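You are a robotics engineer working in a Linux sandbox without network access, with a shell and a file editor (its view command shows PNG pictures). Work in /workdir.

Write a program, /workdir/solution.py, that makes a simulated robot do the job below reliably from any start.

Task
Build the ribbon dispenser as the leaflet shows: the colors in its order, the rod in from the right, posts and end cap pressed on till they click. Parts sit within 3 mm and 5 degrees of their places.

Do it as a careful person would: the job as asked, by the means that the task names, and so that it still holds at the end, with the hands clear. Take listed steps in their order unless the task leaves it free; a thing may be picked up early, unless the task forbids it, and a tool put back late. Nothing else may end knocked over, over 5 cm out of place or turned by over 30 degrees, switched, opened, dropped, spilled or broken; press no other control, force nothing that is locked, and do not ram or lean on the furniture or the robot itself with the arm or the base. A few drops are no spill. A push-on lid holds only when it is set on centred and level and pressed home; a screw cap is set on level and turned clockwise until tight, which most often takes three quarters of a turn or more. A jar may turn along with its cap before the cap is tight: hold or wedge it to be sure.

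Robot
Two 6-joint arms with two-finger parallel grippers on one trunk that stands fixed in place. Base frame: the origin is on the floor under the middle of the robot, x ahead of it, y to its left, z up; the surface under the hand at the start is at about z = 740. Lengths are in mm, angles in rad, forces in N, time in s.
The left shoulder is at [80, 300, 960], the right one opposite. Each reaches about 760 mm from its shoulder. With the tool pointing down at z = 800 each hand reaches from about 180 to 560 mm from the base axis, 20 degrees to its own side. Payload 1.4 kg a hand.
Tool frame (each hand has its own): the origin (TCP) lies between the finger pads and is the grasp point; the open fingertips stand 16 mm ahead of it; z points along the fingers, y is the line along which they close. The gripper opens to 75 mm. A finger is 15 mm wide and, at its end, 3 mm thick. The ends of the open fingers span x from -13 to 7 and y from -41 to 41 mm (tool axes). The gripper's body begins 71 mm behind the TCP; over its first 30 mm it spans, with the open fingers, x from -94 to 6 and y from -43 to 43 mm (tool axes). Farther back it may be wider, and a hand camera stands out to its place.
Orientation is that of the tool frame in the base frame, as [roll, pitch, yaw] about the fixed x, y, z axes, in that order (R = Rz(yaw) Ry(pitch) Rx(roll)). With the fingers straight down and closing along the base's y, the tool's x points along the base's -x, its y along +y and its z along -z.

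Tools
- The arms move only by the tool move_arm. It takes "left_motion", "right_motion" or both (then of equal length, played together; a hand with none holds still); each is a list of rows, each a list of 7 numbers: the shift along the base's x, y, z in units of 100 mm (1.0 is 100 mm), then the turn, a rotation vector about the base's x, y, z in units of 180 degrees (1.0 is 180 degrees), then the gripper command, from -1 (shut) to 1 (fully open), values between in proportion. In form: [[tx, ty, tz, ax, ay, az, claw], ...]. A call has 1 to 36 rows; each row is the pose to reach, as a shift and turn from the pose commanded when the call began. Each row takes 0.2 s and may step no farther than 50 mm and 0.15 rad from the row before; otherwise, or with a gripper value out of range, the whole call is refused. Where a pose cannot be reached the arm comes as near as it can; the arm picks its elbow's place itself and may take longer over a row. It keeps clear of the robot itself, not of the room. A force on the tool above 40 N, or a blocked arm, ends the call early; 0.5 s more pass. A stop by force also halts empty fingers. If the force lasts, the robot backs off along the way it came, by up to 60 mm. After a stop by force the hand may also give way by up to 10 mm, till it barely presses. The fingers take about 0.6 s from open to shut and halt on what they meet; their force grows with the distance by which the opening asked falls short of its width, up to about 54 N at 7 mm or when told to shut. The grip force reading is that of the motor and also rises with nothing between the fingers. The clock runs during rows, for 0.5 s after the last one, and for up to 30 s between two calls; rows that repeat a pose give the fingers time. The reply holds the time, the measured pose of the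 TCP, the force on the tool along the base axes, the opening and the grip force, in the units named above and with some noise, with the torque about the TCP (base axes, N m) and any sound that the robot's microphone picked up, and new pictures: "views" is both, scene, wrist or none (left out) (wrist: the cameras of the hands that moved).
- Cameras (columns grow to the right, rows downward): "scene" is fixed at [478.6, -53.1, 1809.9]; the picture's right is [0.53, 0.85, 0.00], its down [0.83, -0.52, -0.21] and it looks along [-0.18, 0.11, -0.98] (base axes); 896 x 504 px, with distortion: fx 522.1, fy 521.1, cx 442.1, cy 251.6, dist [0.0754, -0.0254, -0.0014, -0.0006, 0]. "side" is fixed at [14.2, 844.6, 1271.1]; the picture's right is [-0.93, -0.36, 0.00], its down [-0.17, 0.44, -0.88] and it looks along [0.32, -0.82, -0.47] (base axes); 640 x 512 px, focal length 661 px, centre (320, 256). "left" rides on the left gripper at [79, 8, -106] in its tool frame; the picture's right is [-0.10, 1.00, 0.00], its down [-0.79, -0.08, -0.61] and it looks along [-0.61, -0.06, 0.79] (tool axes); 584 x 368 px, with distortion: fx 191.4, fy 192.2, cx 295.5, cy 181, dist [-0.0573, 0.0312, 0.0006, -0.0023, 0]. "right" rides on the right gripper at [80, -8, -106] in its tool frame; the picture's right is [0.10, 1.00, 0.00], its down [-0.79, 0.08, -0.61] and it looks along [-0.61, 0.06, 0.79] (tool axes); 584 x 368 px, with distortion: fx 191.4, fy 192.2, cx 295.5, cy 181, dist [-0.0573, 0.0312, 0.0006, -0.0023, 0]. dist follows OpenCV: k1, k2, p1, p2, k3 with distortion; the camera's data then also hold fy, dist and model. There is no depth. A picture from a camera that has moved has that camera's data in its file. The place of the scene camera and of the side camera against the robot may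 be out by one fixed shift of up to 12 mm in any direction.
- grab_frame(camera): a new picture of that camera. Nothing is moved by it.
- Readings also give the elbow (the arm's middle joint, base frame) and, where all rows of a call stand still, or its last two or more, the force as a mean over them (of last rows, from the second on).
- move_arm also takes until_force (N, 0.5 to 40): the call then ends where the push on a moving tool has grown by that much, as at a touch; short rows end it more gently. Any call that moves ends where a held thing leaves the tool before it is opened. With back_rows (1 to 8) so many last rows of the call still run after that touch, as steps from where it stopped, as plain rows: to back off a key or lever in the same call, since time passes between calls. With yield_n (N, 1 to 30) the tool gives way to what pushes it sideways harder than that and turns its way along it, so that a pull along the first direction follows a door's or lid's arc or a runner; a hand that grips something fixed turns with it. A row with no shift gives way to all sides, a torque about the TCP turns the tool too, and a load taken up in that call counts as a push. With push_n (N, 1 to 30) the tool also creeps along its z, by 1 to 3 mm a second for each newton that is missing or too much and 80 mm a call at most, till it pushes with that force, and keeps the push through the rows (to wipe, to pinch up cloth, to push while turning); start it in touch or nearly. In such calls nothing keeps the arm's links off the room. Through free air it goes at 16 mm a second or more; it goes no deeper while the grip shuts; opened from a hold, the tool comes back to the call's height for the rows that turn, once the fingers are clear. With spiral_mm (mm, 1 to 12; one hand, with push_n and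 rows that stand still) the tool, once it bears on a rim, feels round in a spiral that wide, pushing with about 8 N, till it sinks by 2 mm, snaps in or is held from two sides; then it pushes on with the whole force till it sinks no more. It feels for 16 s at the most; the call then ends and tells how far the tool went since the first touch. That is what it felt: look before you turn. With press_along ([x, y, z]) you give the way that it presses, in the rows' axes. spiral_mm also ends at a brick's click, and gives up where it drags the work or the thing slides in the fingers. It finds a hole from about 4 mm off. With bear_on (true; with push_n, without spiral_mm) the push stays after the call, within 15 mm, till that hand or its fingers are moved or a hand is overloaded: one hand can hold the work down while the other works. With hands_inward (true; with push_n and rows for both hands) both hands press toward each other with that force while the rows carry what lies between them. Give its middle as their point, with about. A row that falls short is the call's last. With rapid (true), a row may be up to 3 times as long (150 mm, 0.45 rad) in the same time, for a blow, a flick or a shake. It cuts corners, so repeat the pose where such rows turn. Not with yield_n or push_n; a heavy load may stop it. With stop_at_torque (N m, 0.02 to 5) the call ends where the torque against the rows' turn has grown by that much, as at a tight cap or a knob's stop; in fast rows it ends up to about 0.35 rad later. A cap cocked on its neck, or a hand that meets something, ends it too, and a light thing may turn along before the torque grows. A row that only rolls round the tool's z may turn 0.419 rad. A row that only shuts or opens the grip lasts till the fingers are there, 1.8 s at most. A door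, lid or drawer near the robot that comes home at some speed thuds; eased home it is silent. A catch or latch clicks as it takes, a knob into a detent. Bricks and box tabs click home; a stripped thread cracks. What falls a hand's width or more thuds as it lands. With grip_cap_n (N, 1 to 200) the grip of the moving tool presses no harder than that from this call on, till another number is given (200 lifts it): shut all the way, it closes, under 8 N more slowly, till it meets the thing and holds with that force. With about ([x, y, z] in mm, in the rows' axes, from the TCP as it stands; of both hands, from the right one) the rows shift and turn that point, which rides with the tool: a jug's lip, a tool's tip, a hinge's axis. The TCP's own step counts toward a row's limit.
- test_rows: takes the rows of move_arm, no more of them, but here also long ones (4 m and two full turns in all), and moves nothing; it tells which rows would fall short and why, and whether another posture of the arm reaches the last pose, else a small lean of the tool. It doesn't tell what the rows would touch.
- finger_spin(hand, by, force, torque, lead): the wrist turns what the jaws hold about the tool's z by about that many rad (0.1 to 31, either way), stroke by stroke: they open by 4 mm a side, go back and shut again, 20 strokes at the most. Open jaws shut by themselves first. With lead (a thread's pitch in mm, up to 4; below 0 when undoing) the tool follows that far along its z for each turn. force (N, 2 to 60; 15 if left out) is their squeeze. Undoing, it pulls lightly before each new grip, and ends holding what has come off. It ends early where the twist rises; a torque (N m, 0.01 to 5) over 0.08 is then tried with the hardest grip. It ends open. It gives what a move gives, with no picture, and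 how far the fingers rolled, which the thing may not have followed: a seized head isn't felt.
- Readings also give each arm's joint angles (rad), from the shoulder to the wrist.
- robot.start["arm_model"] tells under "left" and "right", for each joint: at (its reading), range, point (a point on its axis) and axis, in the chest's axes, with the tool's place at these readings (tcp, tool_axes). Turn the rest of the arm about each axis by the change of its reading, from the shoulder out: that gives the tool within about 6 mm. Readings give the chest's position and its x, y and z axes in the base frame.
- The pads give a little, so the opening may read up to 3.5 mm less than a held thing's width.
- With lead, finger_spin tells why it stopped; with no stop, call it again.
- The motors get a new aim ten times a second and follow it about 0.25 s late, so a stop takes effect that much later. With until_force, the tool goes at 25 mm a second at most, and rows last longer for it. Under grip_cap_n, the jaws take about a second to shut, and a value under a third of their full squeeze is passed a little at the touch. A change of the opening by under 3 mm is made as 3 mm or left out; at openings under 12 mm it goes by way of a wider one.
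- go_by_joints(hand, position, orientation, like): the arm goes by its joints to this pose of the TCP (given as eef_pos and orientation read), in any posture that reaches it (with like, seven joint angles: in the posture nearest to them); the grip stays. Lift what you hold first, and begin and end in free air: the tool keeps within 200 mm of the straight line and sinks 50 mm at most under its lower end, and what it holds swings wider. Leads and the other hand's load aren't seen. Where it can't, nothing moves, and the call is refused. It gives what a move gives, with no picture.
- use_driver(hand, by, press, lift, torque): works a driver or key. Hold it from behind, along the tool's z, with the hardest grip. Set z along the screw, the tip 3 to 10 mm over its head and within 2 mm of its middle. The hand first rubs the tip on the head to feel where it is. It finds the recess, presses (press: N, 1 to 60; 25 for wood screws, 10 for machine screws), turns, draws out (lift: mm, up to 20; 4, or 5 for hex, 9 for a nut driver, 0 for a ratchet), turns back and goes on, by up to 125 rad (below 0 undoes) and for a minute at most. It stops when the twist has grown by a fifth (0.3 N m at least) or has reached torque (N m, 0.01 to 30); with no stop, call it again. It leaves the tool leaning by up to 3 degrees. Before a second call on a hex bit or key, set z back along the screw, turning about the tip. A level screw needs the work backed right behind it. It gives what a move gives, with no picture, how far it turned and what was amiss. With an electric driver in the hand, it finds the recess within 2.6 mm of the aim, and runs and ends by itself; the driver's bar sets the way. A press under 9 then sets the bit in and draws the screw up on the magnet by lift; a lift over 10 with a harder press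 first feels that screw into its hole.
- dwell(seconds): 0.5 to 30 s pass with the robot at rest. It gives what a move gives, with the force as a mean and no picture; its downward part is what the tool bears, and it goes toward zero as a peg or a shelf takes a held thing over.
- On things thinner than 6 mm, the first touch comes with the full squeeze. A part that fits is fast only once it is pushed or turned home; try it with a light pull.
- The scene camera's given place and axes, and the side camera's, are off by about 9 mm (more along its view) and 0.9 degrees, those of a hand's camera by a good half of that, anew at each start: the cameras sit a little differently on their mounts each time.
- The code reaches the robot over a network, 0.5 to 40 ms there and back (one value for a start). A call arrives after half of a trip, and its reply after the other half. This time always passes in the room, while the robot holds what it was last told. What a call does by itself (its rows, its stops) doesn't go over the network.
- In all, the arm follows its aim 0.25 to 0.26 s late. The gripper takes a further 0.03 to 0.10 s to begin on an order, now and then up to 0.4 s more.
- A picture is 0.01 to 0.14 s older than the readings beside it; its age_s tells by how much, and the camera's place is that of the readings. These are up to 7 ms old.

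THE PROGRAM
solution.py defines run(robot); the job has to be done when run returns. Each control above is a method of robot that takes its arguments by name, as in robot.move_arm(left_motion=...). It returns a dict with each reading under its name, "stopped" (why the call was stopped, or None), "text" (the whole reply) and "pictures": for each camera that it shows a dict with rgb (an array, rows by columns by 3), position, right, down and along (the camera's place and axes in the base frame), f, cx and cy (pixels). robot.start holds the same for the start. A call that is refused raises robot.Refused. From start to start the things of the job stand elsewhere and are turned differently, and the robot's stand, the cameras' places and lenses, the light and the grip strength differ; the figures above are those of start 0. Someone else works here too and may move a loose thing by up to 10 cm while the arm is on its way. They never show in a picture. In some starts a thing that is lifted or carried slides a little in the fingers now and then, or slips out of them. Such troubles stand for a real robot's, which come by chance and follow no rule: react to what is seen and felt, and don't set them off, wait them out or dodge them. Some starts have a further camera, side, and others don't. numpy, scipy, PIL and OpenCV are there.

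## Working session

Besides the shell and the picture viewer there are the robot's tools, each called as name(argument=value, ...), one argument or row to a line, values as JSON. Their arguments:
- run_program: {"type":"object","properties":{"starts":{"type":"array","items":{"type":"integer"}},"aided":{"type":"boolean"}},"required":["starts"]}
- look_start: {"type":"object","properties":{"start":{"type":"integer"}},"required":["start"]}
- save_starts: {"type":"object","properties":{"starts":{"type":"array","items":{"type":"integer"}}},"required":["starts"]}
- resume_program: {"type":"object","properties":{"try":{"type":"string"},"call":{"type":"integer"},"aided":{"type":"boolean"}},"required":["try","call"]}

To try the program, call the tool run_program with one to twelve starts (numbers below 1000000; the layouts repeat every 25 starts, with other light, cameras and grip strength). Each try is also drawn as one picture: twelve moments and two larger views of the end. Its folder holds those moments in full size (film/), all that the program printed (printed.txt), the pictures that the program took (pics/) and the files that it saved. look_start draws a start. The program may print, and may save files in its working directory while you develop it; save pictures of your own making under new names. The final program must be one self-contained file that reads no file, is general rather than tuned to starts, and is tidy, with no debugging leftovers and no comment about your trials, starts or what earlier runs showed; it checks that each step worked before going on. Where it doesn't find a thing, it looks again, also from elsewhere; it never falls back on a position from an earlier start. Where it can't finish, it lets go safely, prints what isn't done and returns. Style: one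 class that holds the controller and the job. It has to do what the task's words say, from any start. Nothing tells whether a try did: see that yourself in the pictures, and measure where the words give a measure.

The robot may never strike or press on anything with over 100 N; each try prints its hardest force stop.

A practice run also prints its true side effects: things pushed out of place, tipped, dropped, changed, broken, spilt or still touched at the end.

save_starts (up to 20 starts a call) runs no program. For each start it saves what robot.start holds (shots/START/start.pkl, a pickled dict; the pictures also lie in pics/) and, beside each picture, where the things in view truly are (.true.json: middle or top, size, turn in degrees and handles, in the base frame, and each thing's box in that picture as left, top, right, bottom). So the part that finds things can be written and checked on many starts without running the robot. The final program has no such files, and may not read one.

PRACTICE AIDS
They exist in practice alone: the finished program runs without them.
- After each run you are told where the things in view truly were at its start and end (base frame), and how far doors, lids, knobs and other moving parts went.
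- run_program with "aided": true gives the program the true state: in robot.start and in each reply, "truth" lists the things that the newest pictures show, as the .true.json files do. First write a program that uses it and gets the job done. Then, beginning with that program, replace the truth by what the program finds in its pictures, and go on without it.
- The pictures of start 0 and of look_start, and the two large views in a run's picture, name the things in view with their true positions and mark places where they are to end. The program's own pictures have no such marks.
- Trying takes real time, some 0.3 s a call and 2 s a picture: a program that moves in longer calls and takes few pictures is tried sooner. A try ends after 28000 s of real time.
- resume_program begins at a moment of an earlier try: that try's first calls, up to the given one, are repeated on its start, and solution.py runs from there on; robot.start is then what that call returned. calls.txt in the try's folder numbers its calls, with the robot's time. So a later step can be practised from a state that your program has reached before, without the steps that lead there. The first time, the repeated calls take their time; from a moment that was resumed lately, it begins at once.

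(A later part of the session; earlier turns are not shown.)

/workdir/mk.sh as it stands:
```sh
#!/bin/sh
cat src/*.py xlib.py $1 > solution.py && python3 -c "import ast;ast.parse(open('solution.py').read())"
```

```bash
cd /workdir && sed -n 1,470p src/e_control.py
```

```text
# ---------------------------------------------------------------- the controller and the job

class Halt(Exception):
    """Something did not go as planned."""


class Builder:
    """Moves the arms, keeps track of the parts and builds the dispenser."""

    # By how many mm the fingers open wider than a part to take it from the other hand, to pick it up and to let it go.
    PASS_SPARE, PICK_SPARE, FREE_SPARE = 22, 16, 9
    # The share of the bar's edges that may fail to show against the base.
    WOOD_ON_WOOD = 0.14

    def __init__(self, robot):
        self.robot, self.belief, self.random = robot, Belief(), np.random.default_rng(0)
        self.left, self.right = self.arms = Arm("left", 1), Arm("right", -1)
        for arm in self.arms:
            self.belief.add(arm, arm.spread)
        self.hands = [body for arm in self.arms for body in [arm] + arm.fingers]
        self.read(robot.start)
        self.cameras = {name: Body(name) for name in ("scene", "side") if name in robot.start["pictures"]}
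        for name, camera in self.cameras.items():
            self.belief.put(camera, Picture(robot.start["pictures"][name]).pose)
            self.belief.loosen(camera, sigma((9, 9, 13), 0.7))
        for arm in self.arms:
            mount = inv(chain(arm.side, arm.q)[0]) @ Picture(robot.start["pictures"][arm.name]).pose
            self.belief.put(arm.camera, arm.pose @ mount, arm)
            self.belief.forget(arm)
        self.trunk, self.leaflet = Body("trunk", trunk_shape()), Body("leaflet", leaflet_shape())
        self.leaflet.lost, self.order, self.edge, self.wall = True, None, None, -540.0
        self.base = base()
        self.spool_board, self.rod_board = Part("spool board", spool_board_shape()), Part("rod board", rod_board_shape())
        self.dividers, self.spools = [divider() for _ in RACK_X], {colour: spool(colour) for colour in RIBBONS}
        self.rod, self.cap, self.bar, self.posts = rod(), cap(), bar(), [post(), post()]
        self.parts = [self.base, self.spool_board, self.rod_board, self.bar, self.rod, *self.dividers, *self.spools.values(),
                      self.cap, *self.posts]
        for part in self.parts:
            self.belief.put(part, flat((400, 0, TABLE), 0))
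        self.seats, self.shunned, self.credible, self.confused = [], [], 65.0, False

    # ------------------------------------------------------------ moving

    def other(self, arm):
        return self.left if arm is self.right else self.right

    def call(self, control, **arguments):
        try:
            self.read(getattr(self.robot, control)(**arguments))
        except self.robot.Refused as refusal:
            self.reply = self.reply | {"stopped": f"{control} was refused: {refusal}"}

    def read(self, reply):
        """Take in a reply: the arms' readings, and the click of a part that is being put into its seat."""
        self.reply = reply
        click = any(line.startswith("heard") and ("snap" in line or "click" in line) for line in reply.get("text", "").splitlines())
        for arm in self.arms:
            turn = Rotation.from_euler("xyz", reply[arm.name + "_orientation"]).as_matrix()
            self.belief.moved(arm, joints(arm.side, frame(reply[arm.name + "_eef_pos"], turn)))
            arm.set_width(reply[arm.name + "_grip_width"])
            if click and arm.seat and arm.seat.clicks:
                arm.seat.part = arm.held

    def play(self, aims):
        """Command lists of joint angles, one list for each moving arm. A stop changes the commands of both arms: they are `astray`."""
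        paths = {arm: [arm.command, *np.clip(path, JOINT_LOW, JOINT_HIGH)] for arm, path in aims.items()}
        rows = {arm: [] for arm in aims}
        for k in range(len(next(iter(aims.values())))):
            moves = [gap(chain(arm.side, path[k])[0], chain(arm.side, path[k + 1])[0]) for arm, path in paths.items()]
            cuts = int(max(1, *(np.ceil(max(np.linalg.norm(d[:3]) / 42, np.linalg.norm(d[3:]) / 0.13)) for d in moves)))
            for arm, path in paths.items():
                rows[arm] += list(np.linspace(path[k], path[k + 1], cuts + 1)[1:])
        for first in range(0, len(rows[arm]), 36):
            motions = {}
            for arm in aims:
                begin, motion = chain(arm.side, arm.command)[0], []
                for arm.command in rows[arm][first:first + 36]:
                    M = chain(arm.side, arm.command)[0]
                    turn = rotvec(M[:3, :3] @ begin[:3, :3].T)
                    motion.append(np.r_[(M - begin)[:3, 3] / 100, turn / np.pi, arm.opening / 37.5 - 1].tolist())
                motions[arm.name + "_motion"] = motion
            self.call("move_arm", views="none", **motions)
            if self.reply["stopped"] or "out of reach" in self.reply["text"]:
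                for arm in self.arms:
                    arm.command, arm.astray = arm.q, True
                self.shunned += [arm.pose for arm in aims]
                raise Halt(self.reply["stopped"] or "a pose was out of reach")
            if any(map(self.emptied, self.arms)):
                raise Halt("a part has slipped out of the fingers")

    def emptied(self, arm):
        return arm.held and arm.width < 0.6 * arm.grasp

    def lead(self, arm, path):
        """Commands that take the readings along a path of joint angles, against the joints' friction and the arm's load."""
        last, aims = arm.q, []
        for arm.aim in path:
            arm.heading = np.clip(arm.heading + (arm.aim - last) / 0.002, -1, 1)
            aims.append(arm.aim + arm.droop + arm.friction * arm.heading + arm.yielding(arm.aim, arm.load))
            last = arm.aim
        return aims

    def follow(self, arm, path, free=True):
        """Go along a path of joint angles. In free air, learn from how far each joint rests behind its aim."""
        self.play({arm: self.lead(arm, path + path[-1:])})
        if free:
            behind = np.clip(path[-1] - arm.q, -0.015, 0.015)
            arm.droop += 0.25 * behind
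            arm.friction = np.clip(arm.friction + 0.1 * behind * arm.heading, 0.001, 0.02)

    def line(self, arm, M, pace, begin=None):
        """The joint angles along the tool's straight way to frame M, `pace` mm apart."""
        begin = arm.pose if begin is None else begin
        shift, turn = M[:3, 3] - begin[:3, 3], rotvec(M[:3, :3] @ begin[:3, :3].T)
        count = int(max(1, np.ceil(np.linalg.norm(shift) / pace), np.ceil(np.linalg.norm(turn) / 0.1)))
        return [arm.readings_for(frame(begin[:3, 3] + t * shift, rot(t * turn) @ begin[:3, :3])) for t in np.arange(1, count + 1) / count]

    def glide(self, arm, M, pace=12.0, free=True):
        self.follow(arm, self.line(arm, M, pace), free)

    def home_in(self, arm, M, within, lowest=-np.inf):
        """Correct a small miss of frame M until it is `within` bounds along the room's axes, and not lower than `lowest`."""
        for tries in range(4):
            miss = arm.place - M[:3, 3]
            if np.all(np.abs(miss) < within) and miss[2] > lowest:
                return True
            if tries == 3 or np.linalg.norm(miss) > 5:
                return False
            self.glide(arm, shifted(M, -0.3 * tries * miss), 4, False)

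    def relax(self, *arms):
        """Stop pressing on whatever the hands touch."""
        for arm in arms:
            arm.aim, arm.heading, arm.load = arm.q, np.zeros(6), np.zeros(6)
        self.play({arm: np.linspace(arm.command, arm.q + arm.droop, 4)[1:] for arm in arms})

    def push(self, forces):
        """Let hands, each where it was last sent, push with the given forces."""
        aims = {}
        for arm, force in forces.items():
            change = arm.yielding(arm.aim, np.r_[force, 0, 0, 0] - arm.load)
            arm.load, aims[arm] = np.r_[force, 0, 0, 0], [arm.command + t * change for t in (0.25, 0.5, 0.75, 1, 1)]
        self.play(aims)

    def jump(self, arm, q):
        """Go to joint angles by the robot's own way, after which the command is known exactly."""
        M = chain(arm.side, q)[0]
        turn = Rotation.from_matrix(M[:3, :3]).as_euler("xyz")
        self.call("go_by_joints", hand=arm.name, position=M[:3, 3].tolist(), orientation=turn.tolist())
        if self.reply["stopped"]:
            arm.command, arm.astray = arm.q, True
            raise Halt(self.reply["stopped"])
        arm.command, arm.astray = q, False

    def grip(self, arm, opening):
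        arm.opening = float(np.clip(opening, 0, 75))
        self.play({arm: [arm.command] * 2})

    def ground(self, *without):
        """The ground that the hands keep clear of; a fallen part that is not yet located may be anywhere near its last place."""
        doubts = [Body("doubt", [box((-110, 110), (-110, 110), (0, 75), "unknown")], flat((*part.place[:2], TABLE), 0))
                  for part in self.parts if part.stray and not part.sure and part not in without]
        return Ground([body for body in self.things() if body not in without and body.parent not in self.arms] + doubts, self.wall, self.shunned)

    def headroom(self, arm, frames, ground):
        """How far the hand and what it holds are above a safe height, at each of some tool frames."""
        points = hand_points(round(min(arm.width, arm.opening)), round(max(arm.width, arm.opening)))[0]
        if arm.held:
            points = np.r_[points, apply(arm.held.local, arm.held.points)]
        return ground.clearance(np.array(frames), points, np.zeros(len(points), bool), WIDE)

    def above(self, arm, M, ground):
        return shifted(M, EZ * max(0, -self.headroom(arm, [M], ground)[0]))

    def distance(self, arm, path, others=None):
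        """The least distance between an arm along a path and the other arm, as it stands or along `others`."""
        other = self.other(arm)
        own = np.concatenate([arm.balls(q) for q in path])
        rest = np.concatenate([other.balls(q) for q in others or [other.q]])
        return np.min(np.linalg.norm(own[:, None, :3] - rest[:, :3], axis=2) - own[:, 3:] - rest[:, 3])

    def route(self, arm, M, ground):
        """The joint angles on the way up, across and down to a safe height over frame M."""
        hover = self.above(arm, M, ground)
        ends = [self.above(arm, arm.pose, ground), hover]
        for _ in range(12):
            a, b = (arm.readings_for(end) for end in ends)
            lack = -self.headroom(arm, [arm.tool(q) for q in np.linspace(a, b, 2 + int(np.abs(b - a).max() / 0.06))], ground).min()
            if lack < 3:
                break
            level = min(end[2, 3] for end in ends) + lack
            ends = [shifted(end, EZ * max(0, level - end[2, 3])) for end in ends]
        steps = int(np.ceil(max(np.abs(b - a).max() / 0.12, np.abs(b - a)[:3].max() / 0.075)))
        return self.line(arm, ends[0], 25) + list(np.linspace(a, b, steps + 1)[1:]) + self.line(arm, hover, 20, ends[1])

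    def travel(self, arm, M, opening=None):
        """Go to a safe height over frame M. The other arm makes way if it has to."""
        if opening is not None:
            self.rise(arm)
            arm.opening = float(min(opening, 75))
        path = self.route(arm, M, self.ground())
        if self.distance(arm, path + [arm.readings_for(M)]) < 30 and not self.other(arm).held:
            self.park(self.other(arm))
        self.follow(arm, path)

    def rise(self, arm):
        M = self.above(arm, arm.pose, self.ground())
        if M[2, 3] > arm.place[2] + 5:
            self.glide(arm, M, 9, False)

    def parking(self, arm):
        swing, radius = (55 * DEG, 250) if arm is self.left else (-30 * DEG, 205)
        return frame(arm.shoulder[:3, 3] + rot(EZ * swing) @ (radius, 0, 10), hand_axes(swing))

    def park(self, *arms):
        for arm in arms:
            M = self.parking(arm)
            if np.linalg.norm(arm.place - M[:3, 3]) > 30:
                high = self.above(arm, arm.pose, self.ground())
                path = self.line(arm, high, 25) + [arm.readings_for(shifted(high, (0, 30 * arm.side, 40)))]
                self.follow(arm, path + list(np.linspace(path[-1], arm.readings_for(M), 8)[1:]))

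    # ------------------------------------------------------------ looking

    def things(self):
        return [body for body in [self.trunk, self.leaflet] + self.parts if not any(link.lost for link in body.line())]

    def on_bench(self, points, margin=0):
        """Which points are over the bench, with a margin to the boards' near corner."""
        return (points[..., 0] > self.edge + margin) & (np.abs(points[..., 1] - self.wall - BENCH_HALF) < BENCH_HALF - 100 - margin)

    def scene(self, picture, *also):
        """All that is known to be in the room of a picture; `also` counts as known, with what rides on it."""
        things = self.things()
        things += [part for part in self.parts if part not in things and (part in also or part.parent in also and not part.lost)]
        return things + picture.hands

    def shoot(self, camera):
        picture = Picture(self.robot.grab_frame(camera=camera.name)["pictures"][camera.name], camera, self.hands)
        arm = camera.parent
        if arm and arm.views < 6 and not arm.held:
            arm.views += 1
            self.belief.see(picture, arm.fingers, self.scene(picture))
        return picture

    def merit(self, picture, part, share, count):
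        """How much of a picture speaks for a part where it is believed to be, given the share of its edges that was found."""
        return count * (2 * share - 1) + colour_gain(picture, part, [body for body in self.scene(picture) if body is not part])

    def suppose(self, pictures, part, M, ground):
        """Try a guess at a part's frame against some pictures, and give its merit. With only one, the part has to lie on the ground."""
        group = [part] + [body for body in self.parts if body.parent is part and not body.lost]

        def fit(M, shift, turn, pictures, limit):
            self.belief.put(part, M)
            self.belief.loosen(part, part.play(shift, turn))
            return [self.belief.see(picture, group, self.scene(picture, part), limit=limit if picture is pictures[0] else 5 * limit)
                    for picture in pictures]

        spread = ((6, 6, 0.1), (0.03, 0.03, 4)) if part.level else ((4, 4, 2), 10 if part.stray else (3, 3, 12))
        if fit(M, *spread, pictures[:1], 8.0 if part.level else 4.5)[0][0] < 0.5:
            return 0.0
        if part.level:
            fits = fit(flat((*part.place[:2], TABLE), yaw_of(part.pose)), (40, 40, 0.1), (0.03, 0.03, 5), pictures, 4.5)
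        elif len(pictures) == 1:
            fits = fit(ground.landing(part, unit(part.place - pictures[0].camera.place)), (15, 15, 0.5), (1.5, 1.5, 8), pictures, 4.5)
        else:
            fit(part.pose, 12, 12, pictures, 6.0)
            fits = fit(part.pose, 2, 3, pictures, 4.5)
        perched = part.lost and not part.stray and apply(part.pose, part.points)[:, 2].min() > TABLE + 2 * BOARD_TOP
        afloat = part.stray and not (self.on_bench(part.place, -60) and ground.bears(part))
        buried = part.stray and any(body.contains(part.place) for body in self.things() if body is not part and self.rod not in (body, part))
        if perched or afloat or buried or max(share for share, _ in fits) < 0.55:
            return 0.0
        return sum(self.merit(picture, part, *found) for picture, found in zip(pictures, fits))

    def find(self, pictures, part, beat=4.0, within=np.inf):
        """Search pictures for a part, `within` so many mm of where it was, with more than a given merit. Gives whether it was found."""
        taken = part.refuted + [body.place for body in self.things() if body.name == part.name and body is not part]
        was, ground, before, best, pose = part.pose, self.ground(part, self.leaflet), self.belief.copy(), None, None

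        def trials():
            for k, picture in enumerate(pictures):
                frames = guesses(picture, part, [body for body in self.scene(picture) if part not in body.line()])
                frames = [M for M in frames if np.linalg.norm((M - was)[:2, 3]) < within][:80 if part.stray else 40]
                yield from ((k, M) for M in [was][:len(pictures) - 1] + frames)
            if best and part.stray:
                yield from itertools.product(range(len(pictures)), [pose @ turn for turn in part.mimics])

        for k, M in trials():
            merit = self.suppose(pictures[k:] + pictures[:k], part, M, ground)
            if merit > beat and all(np.linalg.norm(part.place - place) > 12 for place in taken):
                beat, best, pose, camera = merit, self.belief.copy(), part.pose, pictures[k].camera
                seen = inv(camera.pose) @ pose
            self.belief.restore(before)
        if best:
            if not part.level or part.lost or not self.belief.fuse(part, camera, seen):
                self.confused |= part.sure and part in (self.spool_board, self.rod_board)
                self.belief.restore(best)
            part.lost, part.sure = False, len(pictures) > 1 or not part.stray and np.linalg.norm(part.place - camera.place) < 370
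        return best is not None

    def check(self, picture, part):
        """Whether a picture bears out where a part is. One that fails is unsure, and lost if it fails again.

        Gloss can hide edges from one side, so a part is trusted once it was borne out from elsewhere, or found to sit in its seat.
        Where little of the base shows, what is built on it speaks for it.
        """
        scene = self.scene(picture)
        if part.parent in self.arms:
            if part is not self.rod or picture.camera.parent is not part.parent:
                for size in (1, 3):
                    slack = part.play((4, 0.3 / size, 4), (0.5 / size, 8, 0.5 / size), part.parent.pose) * size
                    if self.belief.confirm(picture, part, scene, slack, 0.7)[0] >= 0.5:
                        break
            return True
        share, count = self.belief.confirm(picture, part, scene, self.slack(part))
        if part is self.bar and part.parent is self.base:
            share += self.WOOD_ON_WOOD
        if part is self.base and share < 0.5:
            built = [part] + list(filter(self.seated, self.parts))
            share = max(share, self.belief.see(picture, built, scene, np.inf, 4.5)[0] - 0.15)
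        if part.sure and (share >= 0.42 or count < 3 * FEW_EDGES) or self.seated(part):
            return True
        if part.sure and not part.level:
            part.sure, part.doubted = np.linalg.norm(part.place - part.doubted) < 3, part.place
            return part.sure
        merit = self.merit(picture, part, share, count)
        fits = share >= 0.5 and (merit > 0 or part.parent is self.base)
        part.stray |= not fits and not part.level
        if self.find([picture], part, (1.12 if part.level else 1.3) * max(merit, 0) + 4, 30 if fits and not part.level else np.inf):
            return part.sure
        part.lost = not fits and count > 3 * FEW_EDGES and not part.sure
        part.sure = fits or part.sure and share >= 0.25
        return part.sure

    def seated(self, part):
        return any(part is seat.part for seat in self.seats)

    def study(self, picture, focus=()):
        """Fit everything to a picture, what shows largest first, and check the parts in `focus`. Gives those of them that fail."""
        missed = []
        for part in sorted(self.parts, key=lambda part: (not part.level, not part.sure, -picture.extent(part))):
            known = part in self.things() and all(link.sure for link in part.line() if link in self.parts)
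            if part in focus and not part.lost:
                missed += [] if self.check(picture, part) else [part]
            elif known and not (part is self.rod and part.parent in self.arms):
                scene = self.scene(picture)
                share, count = self.belief.see(picture, [part], scene, 0.65)
                if part.level and share < 0.3 and count > 60 and self.belief.confirm(picture, part, scene, self.slack(part))[0] < 0.5:
                    self.find([picture], part, 20)
        self.confused |= any(arm.oddness() > self.credible for arm in self.arms)
        return missed

    def slack(self, part):
        """By how much a part may have shifted unseen. In their seats, the rod and the spools can only slide."""
        if part in (self.rod, *self.spools.values()) and self.seated(part):
            return part.play((5, 0.3, 0.3), 0.1, self.base.pose)
        return part.play((7, 7, 0.05), (0.01, 0.01, 3)) if part.level else part.play((5, 5, 2), (4, 4, 8))

    def look(self, arm, *focus):
        """Study a new picture of a hand's camera; the parts in `focus` have to be where they are believed to be."""
        picture = self.shoot(arm.camera)
        for part in self.study(picture, focus):
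            raise Halt(f"the {part.name} is not where it was")
        for part in focus:
            if part.stray and part.mimics:
                self.check_way_round(picture, part)

    def check_way_round(self, picture, part):
        """Take a part that has fallen to be turned end for end, if a picture clearly speaks for that."""
        before, merits = self.belief.copy(), []
        for turn in (np.eye(4), part.mimics[0]):
            self.belief.restore(before)
            self.belief.put(part, part.pose @ turn, part.parent)
            self.belief.loosen(part, part.play(0.5, 0.5))
            merits.append(self.merit(picture, part, *self.belief.see(picture, [part], self.scene(picture), limit=4.5)))
        if merits[1] > merits[0] + 15:
            raise Halt(f"the {part.name} is the other way round")
        self.belief.restore(before)

    def vantage(self, arm, points, far, subject=None, shun=(), partner=None):
        """The cost and the frame of the best place from which a hand's camera sees some points on a subject, so `far` away.

        It would rather not look along the directions in `shun`, and keeps clear of the other arm on its path `partner`.
        """
        target, other, ground = np.mean(points, 0), self.other(arm), self.ground()
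        *turns, slant, aside = self.random.uniform((-180, -50, -20, 8, -35), (180, 0, 20, 36, 35), (4000, 5)).T * DEG
        distance, frames = self.random.uniform(*far, len(slant)), np.tile(np.eye(4), (len(slant), 1, 1))
        frames[:, :3, :3] = Rotation.from_euler("ZYX", np.transpose(turns)).as_matrix() @ TOOL_DOWN
        sight = (frames[:, :3, :3] @ unit(np.c_[-np.tan(slant), np.tan(aside), np.ones_like(slant)])[..., None])[..., 0]
        frames[:, :3, 3] = target - frames[:, :3, :3] @ arm.camera.local[:3, 3] - distance[:, None] * sight
        cost = ground.costs(arm, frames, 75, 75, steep=0.2) + np.abs(joints(arm.side, frames) - arm.q).max(1) / 2
        cost += distance / 120 + 2 * aside ** 2 + 4 * (slant - 0.4) ** 2 + sum(3 * (sight @ way) ** 2 for way in shun)
        good = np.flatnonzero(np.isfinite(cost))
        good = good[ground.clearance(frames[good], *hand_points(75, 75), WIDE) > 0]
        scene = [body for body in self.things() + self.hands if subject not in body.line()]
        best, here, looks, apart = (np.inf, None), (arm.local, arm.width), 0, min(30, self.distance(arm, [arm.q]) - 5)
        for k in good[np.argsort(cost[good])][:400]:
            if cost[k] >= best[0] or looks > 60:
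                break
            if partner and self.distance(arm, [arm.readings_for(frames[k])], partner) < 30:
                continue
            if other.held and self.distance(arm, self.route(arm, frames[k], ground)) < apart:
                continue
            arm.local, looks = frames[k], looks + 1
            arm.set_width(75)
            sights, seen = points - arm.camera.place, apply(inv(arm.camera.pose), points)
            outside = np.any(np.abs(seen[:, :2]) > seen[:, 2:] * HAND_FIELD, 1)
            hidden = np.mean(outside | (cast(scene, arm.camera.place, unit(sights))[0] < np.linalg.norm(sights, axis=1) - 8))
            best = min(best, (cost[k] + 5 * hidden, frames[k]), key=lambda option: option[0])
            arm.local = here[0]
            arm.set_width(here[1])
        return best

    def view(self, point, arms=None, far=(170, 260), subject=None, shun=(EX / 2, EY / 2), size=12):
        """Take the camera of a free hand to where it sees all within `size` of a point well. Gives a picture from there, or None."""
        points = point + grid((-size, 0, size), (-size, 0, size), [6])
        options = [(*self.vantage(arm, points, far, subject, shun), arm) for arm in arms or self.arms if not arm.held]
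        _, M, arm = min(options, key=lambda option: option[0], default=(0, None, None))
        if M is not None:
            self.travel(arm, M, 75)
            return self.shoot(arm.camera)

    def pictures(self, near=None):
        """Pictures from one place after another, for as long as something is being searched."""
        spots = [None] + [np.array([x, y, TABLE]) for x in (400, 580) for y in (0, 300, -250)] + [None]
        for spot in spots if near is None else [near] + spots:
            if spot is None:
                self.park(*self.arms)
                for camera in self.cameras.values():
                    picture = self.shoot(camera)
                    self.study(picture)
                    yield picture
            elif picture := self.view(spot, far=(280, 350), shun=(EX, EY), size=120):
                self.study(picture)
                yield picture

    def pinpoint(self, part):
        """Look at a part that may lie anyhow from three sides, and fit it to all of the pictures."""
        pictures, sights = [], []
        for _ in range(3):
            if picture := self.view(part.place, subject=part, shun=sights):
                self.study(picture)
                pictures.append(picture.freeze())
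                sights.append(unit(part.place - picture.camera.place))
        part.lost = not self.find(pictures, part, 12 if part in self.dividers else 40, 90)
        part.refuted += [part.place] * part.lost
        self.belief.loosen(part, part.play(1, 0.5))

    def locate(self, part):
        """Make sure of where a part is, searching for it if it is lost."""
        search, part.refuted = self.pictures(np.r_[part.place[:2], TABLE + 10]), []
        for _ in range(10):
            if part.lost and not any(self.find([picture], part) for picture in search):
                break
            if part.stray and not part.sure:
                self.pinpoint(part)
            elif not part.sure and (picture := self.view(part.place, subject=part)):
                self.study(picture, [part])
            elif not part.sure:
                self.park(*self.arms)
            if part.sure or self.seated(part):
                return
        raise Halt(f"the {part.name} is nowhere to be seen")

    def stock(self, board, parts, places):
        """Expect parts at their places on a board."""
```

```bash
cd /workdir && sed -n 470,920p src/e_control.py
```

```text
        """Expect parts at their places on a board."""
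        for part, place in zip(parts, places):
            self.belief.put(part, board.pose @ frame(place), board)
            self.belief.loosen(part, part.play(0.5, 0.4))
            part.lost, part.sure = False, True

    def survey(self):
        """Find the boards, the base and the leaflet, and read the colours."""
        self.stock(self.spool_board, self.dividers, [(x, RACK_Y, BOARD_TOP + DIVIDER_HALF[2]) for x in RACK_X])
        self.stock(self.rod_board, (self.rod, self.bar, self.cap), (ROD_REST, BAR_REST, CAP_REST))
        drawn = np.array([[on_sheet(u + du, v + dv) for u, v in bay for du, dv in grid((-3, 0, 3), (-5, 0, 5))] for bay in SHEET_SPOOLS])
        nested = np.array([grid((x - 6, x, x + 6), (NEST_Y - 8, NEST_Y, NEST_Y + 8), [NEST_Z + 20]) for x in NEST_X])
        nests = None
        for picture in self.pictures():
            if not self.order:
                M, match = find_leaflet(picture)
                if match > 0.55:
                    self.belief.put(self.leaflet, M, None if picture.camera.parent else picture.camera)
                    self.leaflet.lost = False
                    self.order = ribbon_order(picture, self.scene(picture), apply(M, drawn))
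            for part in self.parts[2::-1]:
                if part.lost:
                    self.find([picture], part)
            if not self.spool_board.lost and not nests:
                nests = ribbon_order(picture, self.scene(picture), apply(self.spool_board.pose, nested))
                self.stock(self.spool_board, [self.spools[colour] for colour in nests or ()], [(x, NEST_Y, NEST_Z) for x in NEST_X])
            if self.order and not any(part.lost for part in self.parts[:3]):
                break
        else:
            raise Halt("the leaflet, the base and the two boards were not all found")
        for part in self.parts:
            if part.lost:
                self.find([picture], part)
        self.calibrate()

    def calibrate(self):
        """Let each hand's camera see a board and the base. Where the cameras have come to disagree, what they told is forgotten first."""
        if self.confused:
            self.credible, self.confused = 1.3 * self.credible, False
            for arm in self.arms:
                self.belief.forget(arm)
            for part in self.parts:
                if part.parent is None:
                    self.belief.loosen(part, 1.5 * self.slack(part))
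                    part.sure = False
        for arm, part in ((self.right, self.rod_board), (self.right, self.base), (self.left, self.spool_board), (self.left, self.base)):
            if picture := self.view(part.place + 20 * EZ, [arm], (260, 325), part, (1.5 * EX, 1.5 * EY), 100):
                self.study(picture, [part])
        self.edge = min(apply(board.pose, board.points)[:, 0].min() for board in self.parts[1:3])
        self.wall = (self.spool_board.place + self.rod_board.place)[1] / 2 - BENCH_HALF

    # ------------------------------------------------------------ handling

    def reach(self, arm, part, hold, width, spare):
        """Bring the open fingers round a part; `hold` is the tool's frame in the part's. Gives the frame aimed at."""
        planned, ground = part.pose, self.ground(part)
        while spare > self.FREE_SPARE and ground.clearance((planned @ hold)[None], *hand_points(width, min(width + spare, 75)), TIGHT)[0] <= 0:
            spare -= 1
        self.shunned.append(planned @ hold)
        self.travel(arm, planned @ hold, width + spare)
        for _ in range(3):
            expected = inv(arm.pose) @ part.pose
            self.look(arm, part)
            moved = gap(planned, part.nearest(part.pose, planned))
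            if np.linalg.norm(moved[:3]) > 15 or np.linalg.norm(moved[3:]) > 0.2:
                raise Halt(f"the {part.name} lies otherwise than was thought")
            M = part.nearest(part.pose, planned) @ hold
            hover = shifted(M, EZ * (arm.place[2] - M[2, 3]))
            if np.linalg.norm(gap(expected, inv(arm.pose) @ part.pose)[:3]) < 5:
                break
            self.glide(arm, hover)
        lowest = min(self.ground(part).clearance(M[None], *hand_points(width, min(width + spare, 75)), TIGHT)[0] + 0.3, 2)
        for _ in range(3):
            near = shifted(M, 8 * EZ)
            self.follow(arm, self.line(arm, hover, 12) + self.line(arm, near, 12, hover) + self.line(arm, M, 4, near), False)
            if self.home_in(arm, M, (2.5, 2.5, 1.6), -max(lowest, 0.3)):
                return M
            hover = shifted(M, 14 * EZ)
        self.rise(arm)
        part.sure, arm.astray = self.seated(part), True
        raise Halt(f"the hand does not get to the {part.name}")

    def clasp(self, arm, part, M, hold, width):
        """Close a hand that was sent to frame M on a part. Gives whether the fingers have the part's width between them."""
        self.grip(arm, 0)
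        if held := width - 4.5 < arm.width < width + 2.5:
            off = gap(arm.pose, M) * (1, 0, 1, 0, 1, 0)
            self.belief.put(part, arm.pose @ nudge(off) @ inv(hold), arm)
            self.belief.loosen(part, part.play((1, 0.3, 1), (0.5, 1.5, 0.5), arm.pose))
            arm.held, arm.grasp, arm.mishaps = part, arm.width, 0
            self.shunned.pop()
        return held

    def take(self, arm, part, hold, width, spare=PICK_SPARE):
        """Take a part from where it rests."""
        M, opening = self.reach(arm, part, hold, width, spare), arm.opening
        if not self.clasp(arm, part, M, hold, width):
            self.let_go(arm, opening - arm.width)
            part.sure, part.stray = False, not part.level and part.parent is not self.base
            raise Halt(f"the fingers did not close on the {part.name}")

    def meeting(self, giver, part, hold, width, seat):
        """Where a hand that has a part in the grip `hold` can pass it to the other hand, in a grip that suits its seat.

        Gives the cost, the part's frame there, the other hand's frame in the part's, and the width that it holds.
        The seat trades places with the free one of its kind that is nearest to that hand.
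        """
        taker, ground, best = self.other(giver), self.ground(part), (np.inf, None, None, None)
        twin = min((twin for twin in self.seats if twin.parts is seat.parts and not twin.part), key=lambda twin: taker.side * twin.local[0, 3])
        seat.local, twin.local = twin.local, seat.local
        fit = ground.holds(taker, part, self.course(seat), self.FREE_SPARE, self.thrust(seat))[0] + part.demerits
        fingers, options = hand_points(width, min(width + self.PICK_SPARE, 75)), []
        taken = cKDTree(apply(hold, fingers[0]))
        for j in np.flatnonzero(np.isfinite(fit) & (taker.name in seat.arms)):
            points = hand_points(part.widths[j], min(part.widths[j] + self.PASS_SPARE, 75))[0]
            for grip in part.turns[::1 if part.axis is None else 3] @ part.grips[j]:
                if (apart := taken.query(apply(grip, points), distance_upper_bound=20)[0].min()) > 9:
                    options.append((fit[j] + max(20 - apart, 0) / 5, grip, part.widths[j]))
        for first, grip, grasp in sorted(options, key=lambda option: option[0])[:16]:
            near = np.tile(np.eye(4), (600, 1, 1))
            near[:, :3, :3] = Rotation.from_euler("ZYX", self.random.normal((0, 0, 0), (75, 25, 18), (600, 3)) * DEG).as_matrix() @ TOOL_DOWN
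            near[:, :3, 3] = self.random.uniform((250, -130, 860), (450, 130, 980), (600, 3))
            given = near @ inv(grip) @ hold
            room, wrist = np.minimum(giver.room(given), giver.room(given @ STAND_OFF)), (given @ STAND_OFF @ frame(-TOOL_FROM_WRIST))[:, :3, 3]
            free = (room > 0.1) & (wrist[:, 0] > 240) & (ground.clearance(given, *fingers, WIDE) > 10)
            cost = first + sum(ground.costs(taker, frames, 75, 75, steep=0.5) for frames in (near, near @ STAND_OFF)) / 2
            cost += np.where(free, 0.2 / room + given[:, 2, 2] + 1, np.inf)
            for k in np.argsort(cost)[:6]:
                if cost[k] < best[0]:
                    q, way_in = giver.readings_for(given[k]), self.route(taker, near[k] @ STAND_OFF, ground)
                    if self.distance(taker, way_in, [q]) > 12:
                        best = (cost[k], near[k] @ inv(grip), grip, grasp)
        return best

    def hand_over(self, giver, seat):
        """Pass the held part to the other hand, in a grip that suits its seat. Gives whether there was a way to."""
        part, taker = giver.held, self.other(giver)
        self.park(taker)
        self.look(giver, part)
        _, M, hold, width = self.meeting(giver, part, inv(part.local), round(giver.width), seat)
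        if M is None:
            return False
        self.shunned.append(M @ hold)
        self.travel(giver, M @ inv(part.local))
        self.belief.loosen(giver, sigma(2, 1))
        self.look(giver, part)
        self.travel(taker, part.pose @ hold @ STAND_OFF, width + self.PASS_SPARE)
        for back in (25, 0):
            picture = self.shoot(taker.camera)
            self.belief.see(picture, giver.fingers, self.scene(picture))
            self.study(picture, [part])
            M = part.pose @ hold
            self.glide(taker, M @ frame((0, 0, -back)), 6, back > 0)
        opening = taker.opening
        if self.home_in(taker, M, 2.5) and self.clasp(taker, part, M, hold, width):
            giver.held, part.stray, opening = None, True, giver.width + self.PICK_SPARE
        empty = taker if giver.held else giver
        self.grip(empty, opening)
        self.glide(empty, empty.pose @ STAND_OFF, 5, False)
        self.look(empty, part)
        self.park(empty)
        self.confused = False
        if giver.held:
            raise Halt(f"the other hand did not get hold of the {part.name}")
        return True

    def settle(self, part, seat):
        """Expect a part in its seat."""
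        self.belief.put(part, part.nearest(self.base.pose @ seat.local, part.pose), self.base)
        self.belief.loosen(part, part.play(*seat.rattle, self.base.pose @ seat.local))

    def let_go(self, arm, spare, pose=None, seat=None):
        """Open the fingers by `spare` and rise from the part, which is left at about `pose`, or in a seat."""
        part, opening, arm.held, arm.seat = arm.held, arm.width + spare, None, None
        if part:
            part.stray = False
        if seat and seat.drop:
            self.grip(arm, arm.width + 3.5)
        if seat:
            self.settle(part, seat)
        elif part:
            self.belief.put(part, part.pose if pose is None else pose)
            self.belief.loosen(part, part.play((3, 3, 0.05), (0.01, 0.01, 2)) if part is self.base else part.play((3, 3, 0.3), (1, 1, 5)))
        self.grip(arm, opening)
        if arm.load.any():
            self.relax(arm)
        self.rise(arm)

    def carry(self, arm, planned, goal):
        """The tool's frame that puts the held part at `goal`, as near to the frame `planned` as the part's symmetry allows."""
        part = arm.held
        return part.nearest(goal, planned @ part.local) @ inv(part.local)

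    def set_down(self, arm, M, rest, topples=False):
        """Leave the held part in the frame `rest`, with the tool at about M. There it stays, unless it `topples`."""
        part = arm.held
        self.travel(arm, M)
        self.look(arm, part)
        floor = apply(rest, part.points)[:, 2].min()
        M = shifted(M, EZ * (floor - apply(M @ part.local, part.points)[:, 2].min()))
        near = shifted(M, 4 * EZ)
        self.follow(arm, self.line(arm, near, 10) + self.line(arm, shifted(M, -1.5 * EZ), 2, near), False)
        lying = part.nearest(rest, part.pose)
        self.let_go(arm, self.PICK_SPARE, frame(np.r_[part.place[:2], lying[2, 3]], lying[:3, :3]))
        part.sure, part.stray = False, topples
        if not topples:
            self.look(arm, part)

    def put_aside(self, arm):
        """Leave the held part in an open place: in one of its stances or, if need be, at a slant from which it topples into one."""
        part = arm.held
        self.rise(arm)
        slants = [frame(R=TOOL_DOWN) @ turned(EX, side) @ turned(EY, lean) @ part.local for side in (-25, 25) for lean in (-30, 0, 30)]
        slants = [part.grounded(frame(R=M[:3, :3])) for M in slants]
        for stances, room, reach in ((part.steady, 0, 520), (slants, 60, 490), (slants, 40, 520), (slants, 0, 560)):
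            rests = self.rests(part, stances, room, reach)
            cost, k, M = self.delivery(arm, shifted(rests, 3 * EZ)[:, None], self.PICK_SPARE)
            if np.isfinite(cost):
                return self.set_down(arm, M, rests[k], stances is slants)
        raise Halt(f"there is no room to put the {part.name} down")

    def delivery(self, arm, courses, spare, push=None):
        """Of some courses of frames for the held part, the one that the hand follows best: its cost, its number and the tool's last frame."""
        if not len(courses):
            return np.inf, None, None
        part, ground, width = arm.held, self.ground(), round(arm.width)
        tools = np.array(courses)[:, :, None] @ part.turns @ inv(part.local)
        cost = ground.costs(arm, tools.reshape(-1, 4, 4), width, min(width + spare, 75), push).reshape(tools.shape[:3]).mean(1)
        k, turn = np.unravel_index(cost.argmin(), cost.shape)
        return cost.min(), k, tools[k, -1, turn]

    def rests(self, part, stances, room=0, reach=np.inf):
        """Some frames in which a part can be left, with `room` and in `reach` of a shoulder, clear of the base and the rod's way in."""
        ground = self.ground(part)
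        spots = np.c_[self.random.triangular(0, 80, 360, 900) + self.edge, self.random.normal((part.place + self.base.place)[1] / 2, 180, 900)]
        spots = spots[(np.abs(spots[:, 1]) < 600) & (np.hypot(spots[:, 0] - 60, np.abs(spots[:, 1]) - 300) < reach)]
        frames = np.array([flat((*spot, 0), self.random.uniform(0, 2 * np.pi)) @ stance for spot in spots for stance in stances])
        points = apply_all(frames, part.points)
        x, y = np.abs(apply(inv(self.base.pose), points)[..., :2] - (0, SLOT_Y)).transpose(2, 0, 1)
        free = self.on_bench(points) & ((y > 45) | self.seated(self.cap)) & ((x > BASE_HALF[0] + 25) | (y > BASE_HALF[1] + SLOT_Y + 20))
        return ground.rests(part, frames[free.all(1) & (ground.space(frames[:, :2, 3]) >= room) & (frames[:, 0, 3] >= self.edge + room)])[:160]

    def course(self, seat):
        """The frames that a part passes with the hand on it, from before its first gate to where it is let go."""
        return [self.base.pose @ seat.before(left) for left in ([seat.drop] if seat.way[2] else np.linspace(seat.gates[0] + 25, 0, 3))]

    def thrust(self, seat):
        """The direction in which a part is pressed into its seat, if it is."""
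        return self.base.pose[:3, :3] @ seat.way if seat.clicks else None

    def plan(self, part, seat):
        """The next move that brings a part to its seat, by as few and as easy regrips as can be.

        Gives the hand, its frame in the part's, the width held, the tool's frame at the end, and where the part rests then, if it does.
        The tool's frame is None if the part is to be passed to the other hand. Gives None if no hand can take the part.
        """
        ground, course = self.ground(part), self.course(seat)

        def table(poses, spare, push=None):
            return (np.array(column) for column in zip(*(ground.holds(arm, part, poses, spare, push) for arm in self.arms)))

        engaged = self.engaged(part, seat)
        take, take_turn = map(np.array, zip(*(table([shifted(part.pose, lift * EZ)], spare) for lift, spare in (
            (0, self.PICK_SPARE), (0, self.FREE_SPARE), (2 * part.stray, self.FREE_SPARE)))))
        take += np.array([0, 2, 5])[:, None, None]
        take, take_turn = take.min(0) + part.demerits + self.random.uniform(0, 0.1, take.shape[1:]), take.argmin(0).choose(take_turn)
        fit, fit_turn = table(course[-1:] if engaged else course, self.FREE_SPARE, self.thrust(seat))
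        fit[[arm.name not in seat.arms for arm in self.arms]] = np.inf
        a, j = np.unravel_index(np.argmin(take + fit), take.shape)
        best, end, rest = (take + fit)[a, j], course[-1] @ part.turns[fit_turn[a, j]] @ part.grips[j], None
        rests = self.rests(part, part.steady) if best > 6.5 and not engaged else ()
        if len(rests):
            cost, turn = (np.array(column) for column in zip(*(table([pose], self.PICK_SPARE) for pose in rests)))
            askew = cost[:, :, None] + part.askew
            detour = sum(np.linalg.norm(rests[:, :3, 3] - end[:3, 3], axis=1) for end in (part.pose, course[-1])) / 400
            leave = askew.min(3) + (np.where(np.abs(rests[:, 2, 2]) > 0.9, 2.3, 3.8) + detour)[:, None, None]
            again = cost + part.demerits
            onward = (again + fit).min((1, 2))
            hops = np.array([(row + leave).min((1, 2)) for row in again])
            for _ in range(2):
                onward = np.minimum(onward, (hops + onward).min(1))
            total = take + leave + onward[:, None, None]
            if total.min() < best:
                k, a, j = np.unravel_index(total.argmin(), total.shape)
                i = askew[k, a, j].argmin()
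                best, end, rest = total.min(), rests[k] @ part.turns[turn[k, a, i]] @ part.grips[i], rests[k]
        if np.isinf(best):
            (a, j), end = np.unravel_index(take.argmin(), take.shape), None
        if np.isinf(best) or part.stray and rest is not None:
            for b, i in zip(*np.unravel_index(np.argsort(take, None)[:12], take.shape)):
                if take[b, i] + 5 < best:
                    hold = part.turns[take_turn[b, i]] @ part.grips[i]
                    if (cost := take[b, i] + self.meeting(self.arms[b], part, hold, part.widths[i], seat)[0]) < best:
                        a, j, best, end, rest = b, i, cost, None, None
        if np.isfinite(take[a, j]):
            return self.arms[a], part.turns[take_turn[a, j]] @ part.grips[j], part.widths[j], end, rest

    def sweep(self, part, length=50):
        """Push a part toward a more open place with the shut fingertips."""
        ground, whole, hand, options = self.ground(part), self.ground(), hand_points(0, 0), []
        points = apply(part.pose, part.points) - part.place
        axes = np.array([frame(R=hand_axes(*angles)) @ frame((0, 0, -15)) for angles in grid(range(0, 360, 30), (0, 25, 45)) * DEG])
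        for way in (rot(EZ * bearing * DEG) @ EX for bearing in range(0, 360, 15)):
            track = points[np.abs(points @ np.cross(EZ, way)) < 8]
            rim = track[track @ way < np.min(track @ way) + 8]
            tools = np.array([shifted(axes, part.place + (np.min(rim @ way) + t) * way) for t in spaced(-12, length, 8)])
            tools = shifted(tools, (0.3 - np.min([ground.clearance(frames, *hand, TIGHT) for frames in tools], 0))[:, None] * EZ)
            tips = apply_all(tools[0], hand[0])[..., 2].min(1) - part.place[2]
            fit = (tips < rim[:, 2].max() - 2) & (whole.clearance(tools[0], *hand, TIGHT) > -1)
            poses = np.array([shifted(part.pose, t * way) for t in spaced(10, length, 10)])
            own, below = ground.under(poses, part.points, -1)
            ease = min(ground.holds(arm, part, poses[-1:], self.PICK_SPARE)[0].min() for arm in self.arms)
            first = np.clip(below - own, 0, 12).max(1).mean() + min(ease, 8) + np.linalg.norm(poses[-1, :3, 3] - self.base.place) / 30
            for arm in self.arms if self.on_bench(poses[-1, :3, 3]) and fit.any() else ():
                cost = first + sum(ground.costs(arm, tools[k, fit], 0, 0, steep=0.5) for k in (0, -1)) / 2
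                options.append((cost.min() + self.random.uniform(), arm, *tools[:, fit][[0, -1], cost.argmin()], poses[-1]))
        cost, arm, begin, end, pose = min(options, key=lambda option: option[0], default=[np.inf] * 5)
        if np.isinf(cost):
            raise Halt(f"no hand can get at the {part.name}")
        self.shunned.append(begin)
        self.park(self.other(arm))
        self.travel(arm, begin, 0)
        planned = part.place
        self.look(arm, part)
        begin, end = (shifted(M, part.place - planned) for M in (begin, end))
        self.glide(arm, begin, 5, False)
        self.home_in(arm, begin, (4, 4, 1.2))
        self.belief.put(part, pose)
        part.sure = False
        self.glide(arm, end, 4, False)
        self.glide(arm, shifted(end, 0.1 * (begin - end)[:3, 3]), 4, False)

    def prepare(self, part, seat):
        """Put a part where a hand can take it in a grip that suits its seat. Gives the plan for that last move."""
        for _ in range(6):
            self.locate(part)
            if move := self.plan(part, seat):
                arm, hold, width, end, rest = move
                if rest is None:
                    return arm, hold, width, end
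                self.take(arm, part, hold, width)
                self.rise(arm)
                self.set_down(arm, end, rest)
            elif part.stray:
                self.sweep(part)
            else:
                part.sure, part.stray = False, True
        raise Halt(f"the {part.name} could not be laid ready")

    def watch(self, arm, seat, path):
        """Post the other hand where its camera sees the held part from the side, at the mouth of a seat, while `arm` goes along a path.

        Gives that hand, or None.
        """
        other, part = self.other(arm), arm.held
        if other.held:
            return None
        ahead = (part.points @ part.pose[:3, :3].T) @ self.base.pose[:3, :3] @ seat.way
        points = apply(part.pose, part.points[ahead > max(ahead.max() - 60, 0.3 * ahead.max())])
        M = self.vantage(other, points, (140, 330), part, arm.pose[:3, ::2].T, path)[1]
        if M is not None:
            self.travel(other, M, 75)
            return other

    def offset(self, part, seat):
        """How far a part's leading end is from home along the seat's way, and how far off that line (base axes)."""
        home = self.base.pose @ seat.before(0)
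        tip = seat.way * np.max(part.points @ seat.way)
        off = apply(inv(home), apply(part.pose @ inv(part.nearest(home, part.pose)) @ home, tip)) - tip
        return -off @ seat.way, off - seat.way * (off @ seat.way)

    def engaged(self, part, seat):
        """Whether a part is on its way into a seat, past the first gate."""
        left, aside = self.offset(part, seat)
        return -5 < left < seat.gates[0] - 3 and np.linalg.norm(aside) < 6 and self.misfit(part, seat)[1] < 12

    def misfit(self, part, seat):
        """How far a part is from a seat, in mm and degrees."""
        off = gap(part.nearest(self.base.pose @ seat.local, part.pose), part.pose)
        return np.linalg.norm(off[:3]), np.linalg.norm(off[3:]) / DEG

    def insert(self, arm, seat, planned):
        """Lead the held part through the gates of its seat, trying again a little shifted and turned wherever it bears on a rim.

        If there is a doubt about how it is held, the other hand's camera watches it at the first gate.
        """
        part, arm.seat, eyes = arm.held, seat, [arm]
        doubtful, watched, hold = part is self.rod or part.stray, False, part.local

        def aim(*where):
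            return self.carry(arm, planned, self.base.pose @ seat.before(*where))

        def look():
            self.belief.loosen(self.base, self.base.play((0.5, 0.5, 0), (0, 0, 0.2)))
            self.belief.loosen(part, part.play((1, 0.1, 1), (0.3, 1, 0.3), arm.pose))
            for eye in eyes:
                self.look(eye, self.base, part)
            slid = gap(hold, part.nearest(part.local, hold))
            if np.linalg.norm(slid[:3]) > 15 or np.linalg.norm(slid[3:]) > 8 * DEG:
                part.stray = True
                raise Halt(f"the {part.name} has slid in the fingers")

        for gate in [gate for gate in seat.gates if gate < self.offset(part, seat)[0] + 3]:
            first, drift, halt = gate == seat.gates[0], np.zeros(3), gate + seat.halt
            for attempt in range(12):
                aside = rot(seat.way * attempt * 2.4) @ np.roll(seat.way, 1) * seat.search * np.sqrt(max(attempt - 2, 0))
                twist = 0.6 * (-1) ** attempt * np.sqrt(attempt) / np.abs(part.points).max()
                if first and doubtful and not watched:
                    self.glide(arm, aim(halt + 12), 8, False)
                    watcher = self.watch(arm, seat, [arm.readings_for(aim(left)) for left in (halt + 15, gate - 10)])
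                    eyes, watched = [arm] + [watcher] * bool(watcher), True
                    look()
                    halt = gate + seat.halt
                if attempt or first:
                    self.glide(arm, aim(halt, aside), 5, not attempt and not watched)
                    if first and attempt in (0, 1, 2, 4, 8):
                        look()
                    for _ in range(2):
                        if np.linalg.norm(self.offset(part, seat)[1] - aside) > 1.2:
                            self.glide(arm, aim(halt - 1, aside), 4, False)
                before, past = aim(halt - 2, aside - drift), aim(max(gate - seat.probe - attempt / 2, seat.drop), aside - drift, twist)
                self.follow(arm, self.line(arm, before, 8) + self.line(arm, past, 2.5, before), False)
                left, off = self.offset(part, seat)
                bearing = -self.base.pose[:3, :3] @ seat.way @ self.reply[arm.name + "_contact_force"]
                if seat.part or left < gate - seat.probe + (2.5 if bearing > 1.5 else 4.5):
                    break
                if left > gate + 10 and (watched or not first):
                    raise Halt(f"the {part.name} is caught on its way in")
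                drift, halt = np.clip(drift + 0.5 * (off - aside), -3, 3), max(gate, left) + seat.halt
                doubtful |= attempt > 0 or left > gate + 3
            else:
                raise Halt(f"the {part.name} does not find its way in")
            if len(eyes) > 1:
                if part is self.rod and attempt > 2:
                    look()
                self.park(eyes.pop())
        self.glide(arm, aim(seat.drop or -1.5), 5, False)
        if seat.drop:
            self.home_in(arm, aim(seat.drop), (1.5, 0.8, 3))
        elif not seat.clicks and self.offset(part, seat)[0] > (2 + 0.025 * np.abs(part.points).max() if seat.way[2] else 7):
            part.stray = True
            raise Halt(f"the {part.name} jams short of its seat")
```

```bash
cd /workdir && ./mk.sh x51.py && tail -15 solution.py && ls runs | tail -5 && df -h . | tail -1
```

```text
# dev: leave the rod too far right after the cap press, to exercise ease_rod
def _leave(s):
    arm=s.right
    s.push({arm:-5*s.base.pose[:3,:3]@arm.seat.way})
    s.let_go(arm,s.FREE_SPARE,seat=arm.seat)
X.leave_rod=_leave
_home=X.home_in
def home_in(s,arm,M,*a,**k):
    who=sys._getframe(1).f_code.co_name
    if who=='ease_rod': say('     ease before',arm.place-M[:3,3],s.reply['right_contact_force'])
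    r=_home(s,arm,M,*a,**k)
    if who=='ease_rod': say('     ease after',r,arm.place-M[:3,3],s.reply['right_contact_force'])
    return r
X.home_in=home_in
049_start120
049_start121
050_start110
050_start115
050_start121
/dev/vda        252G   26G   56G  32% /
```

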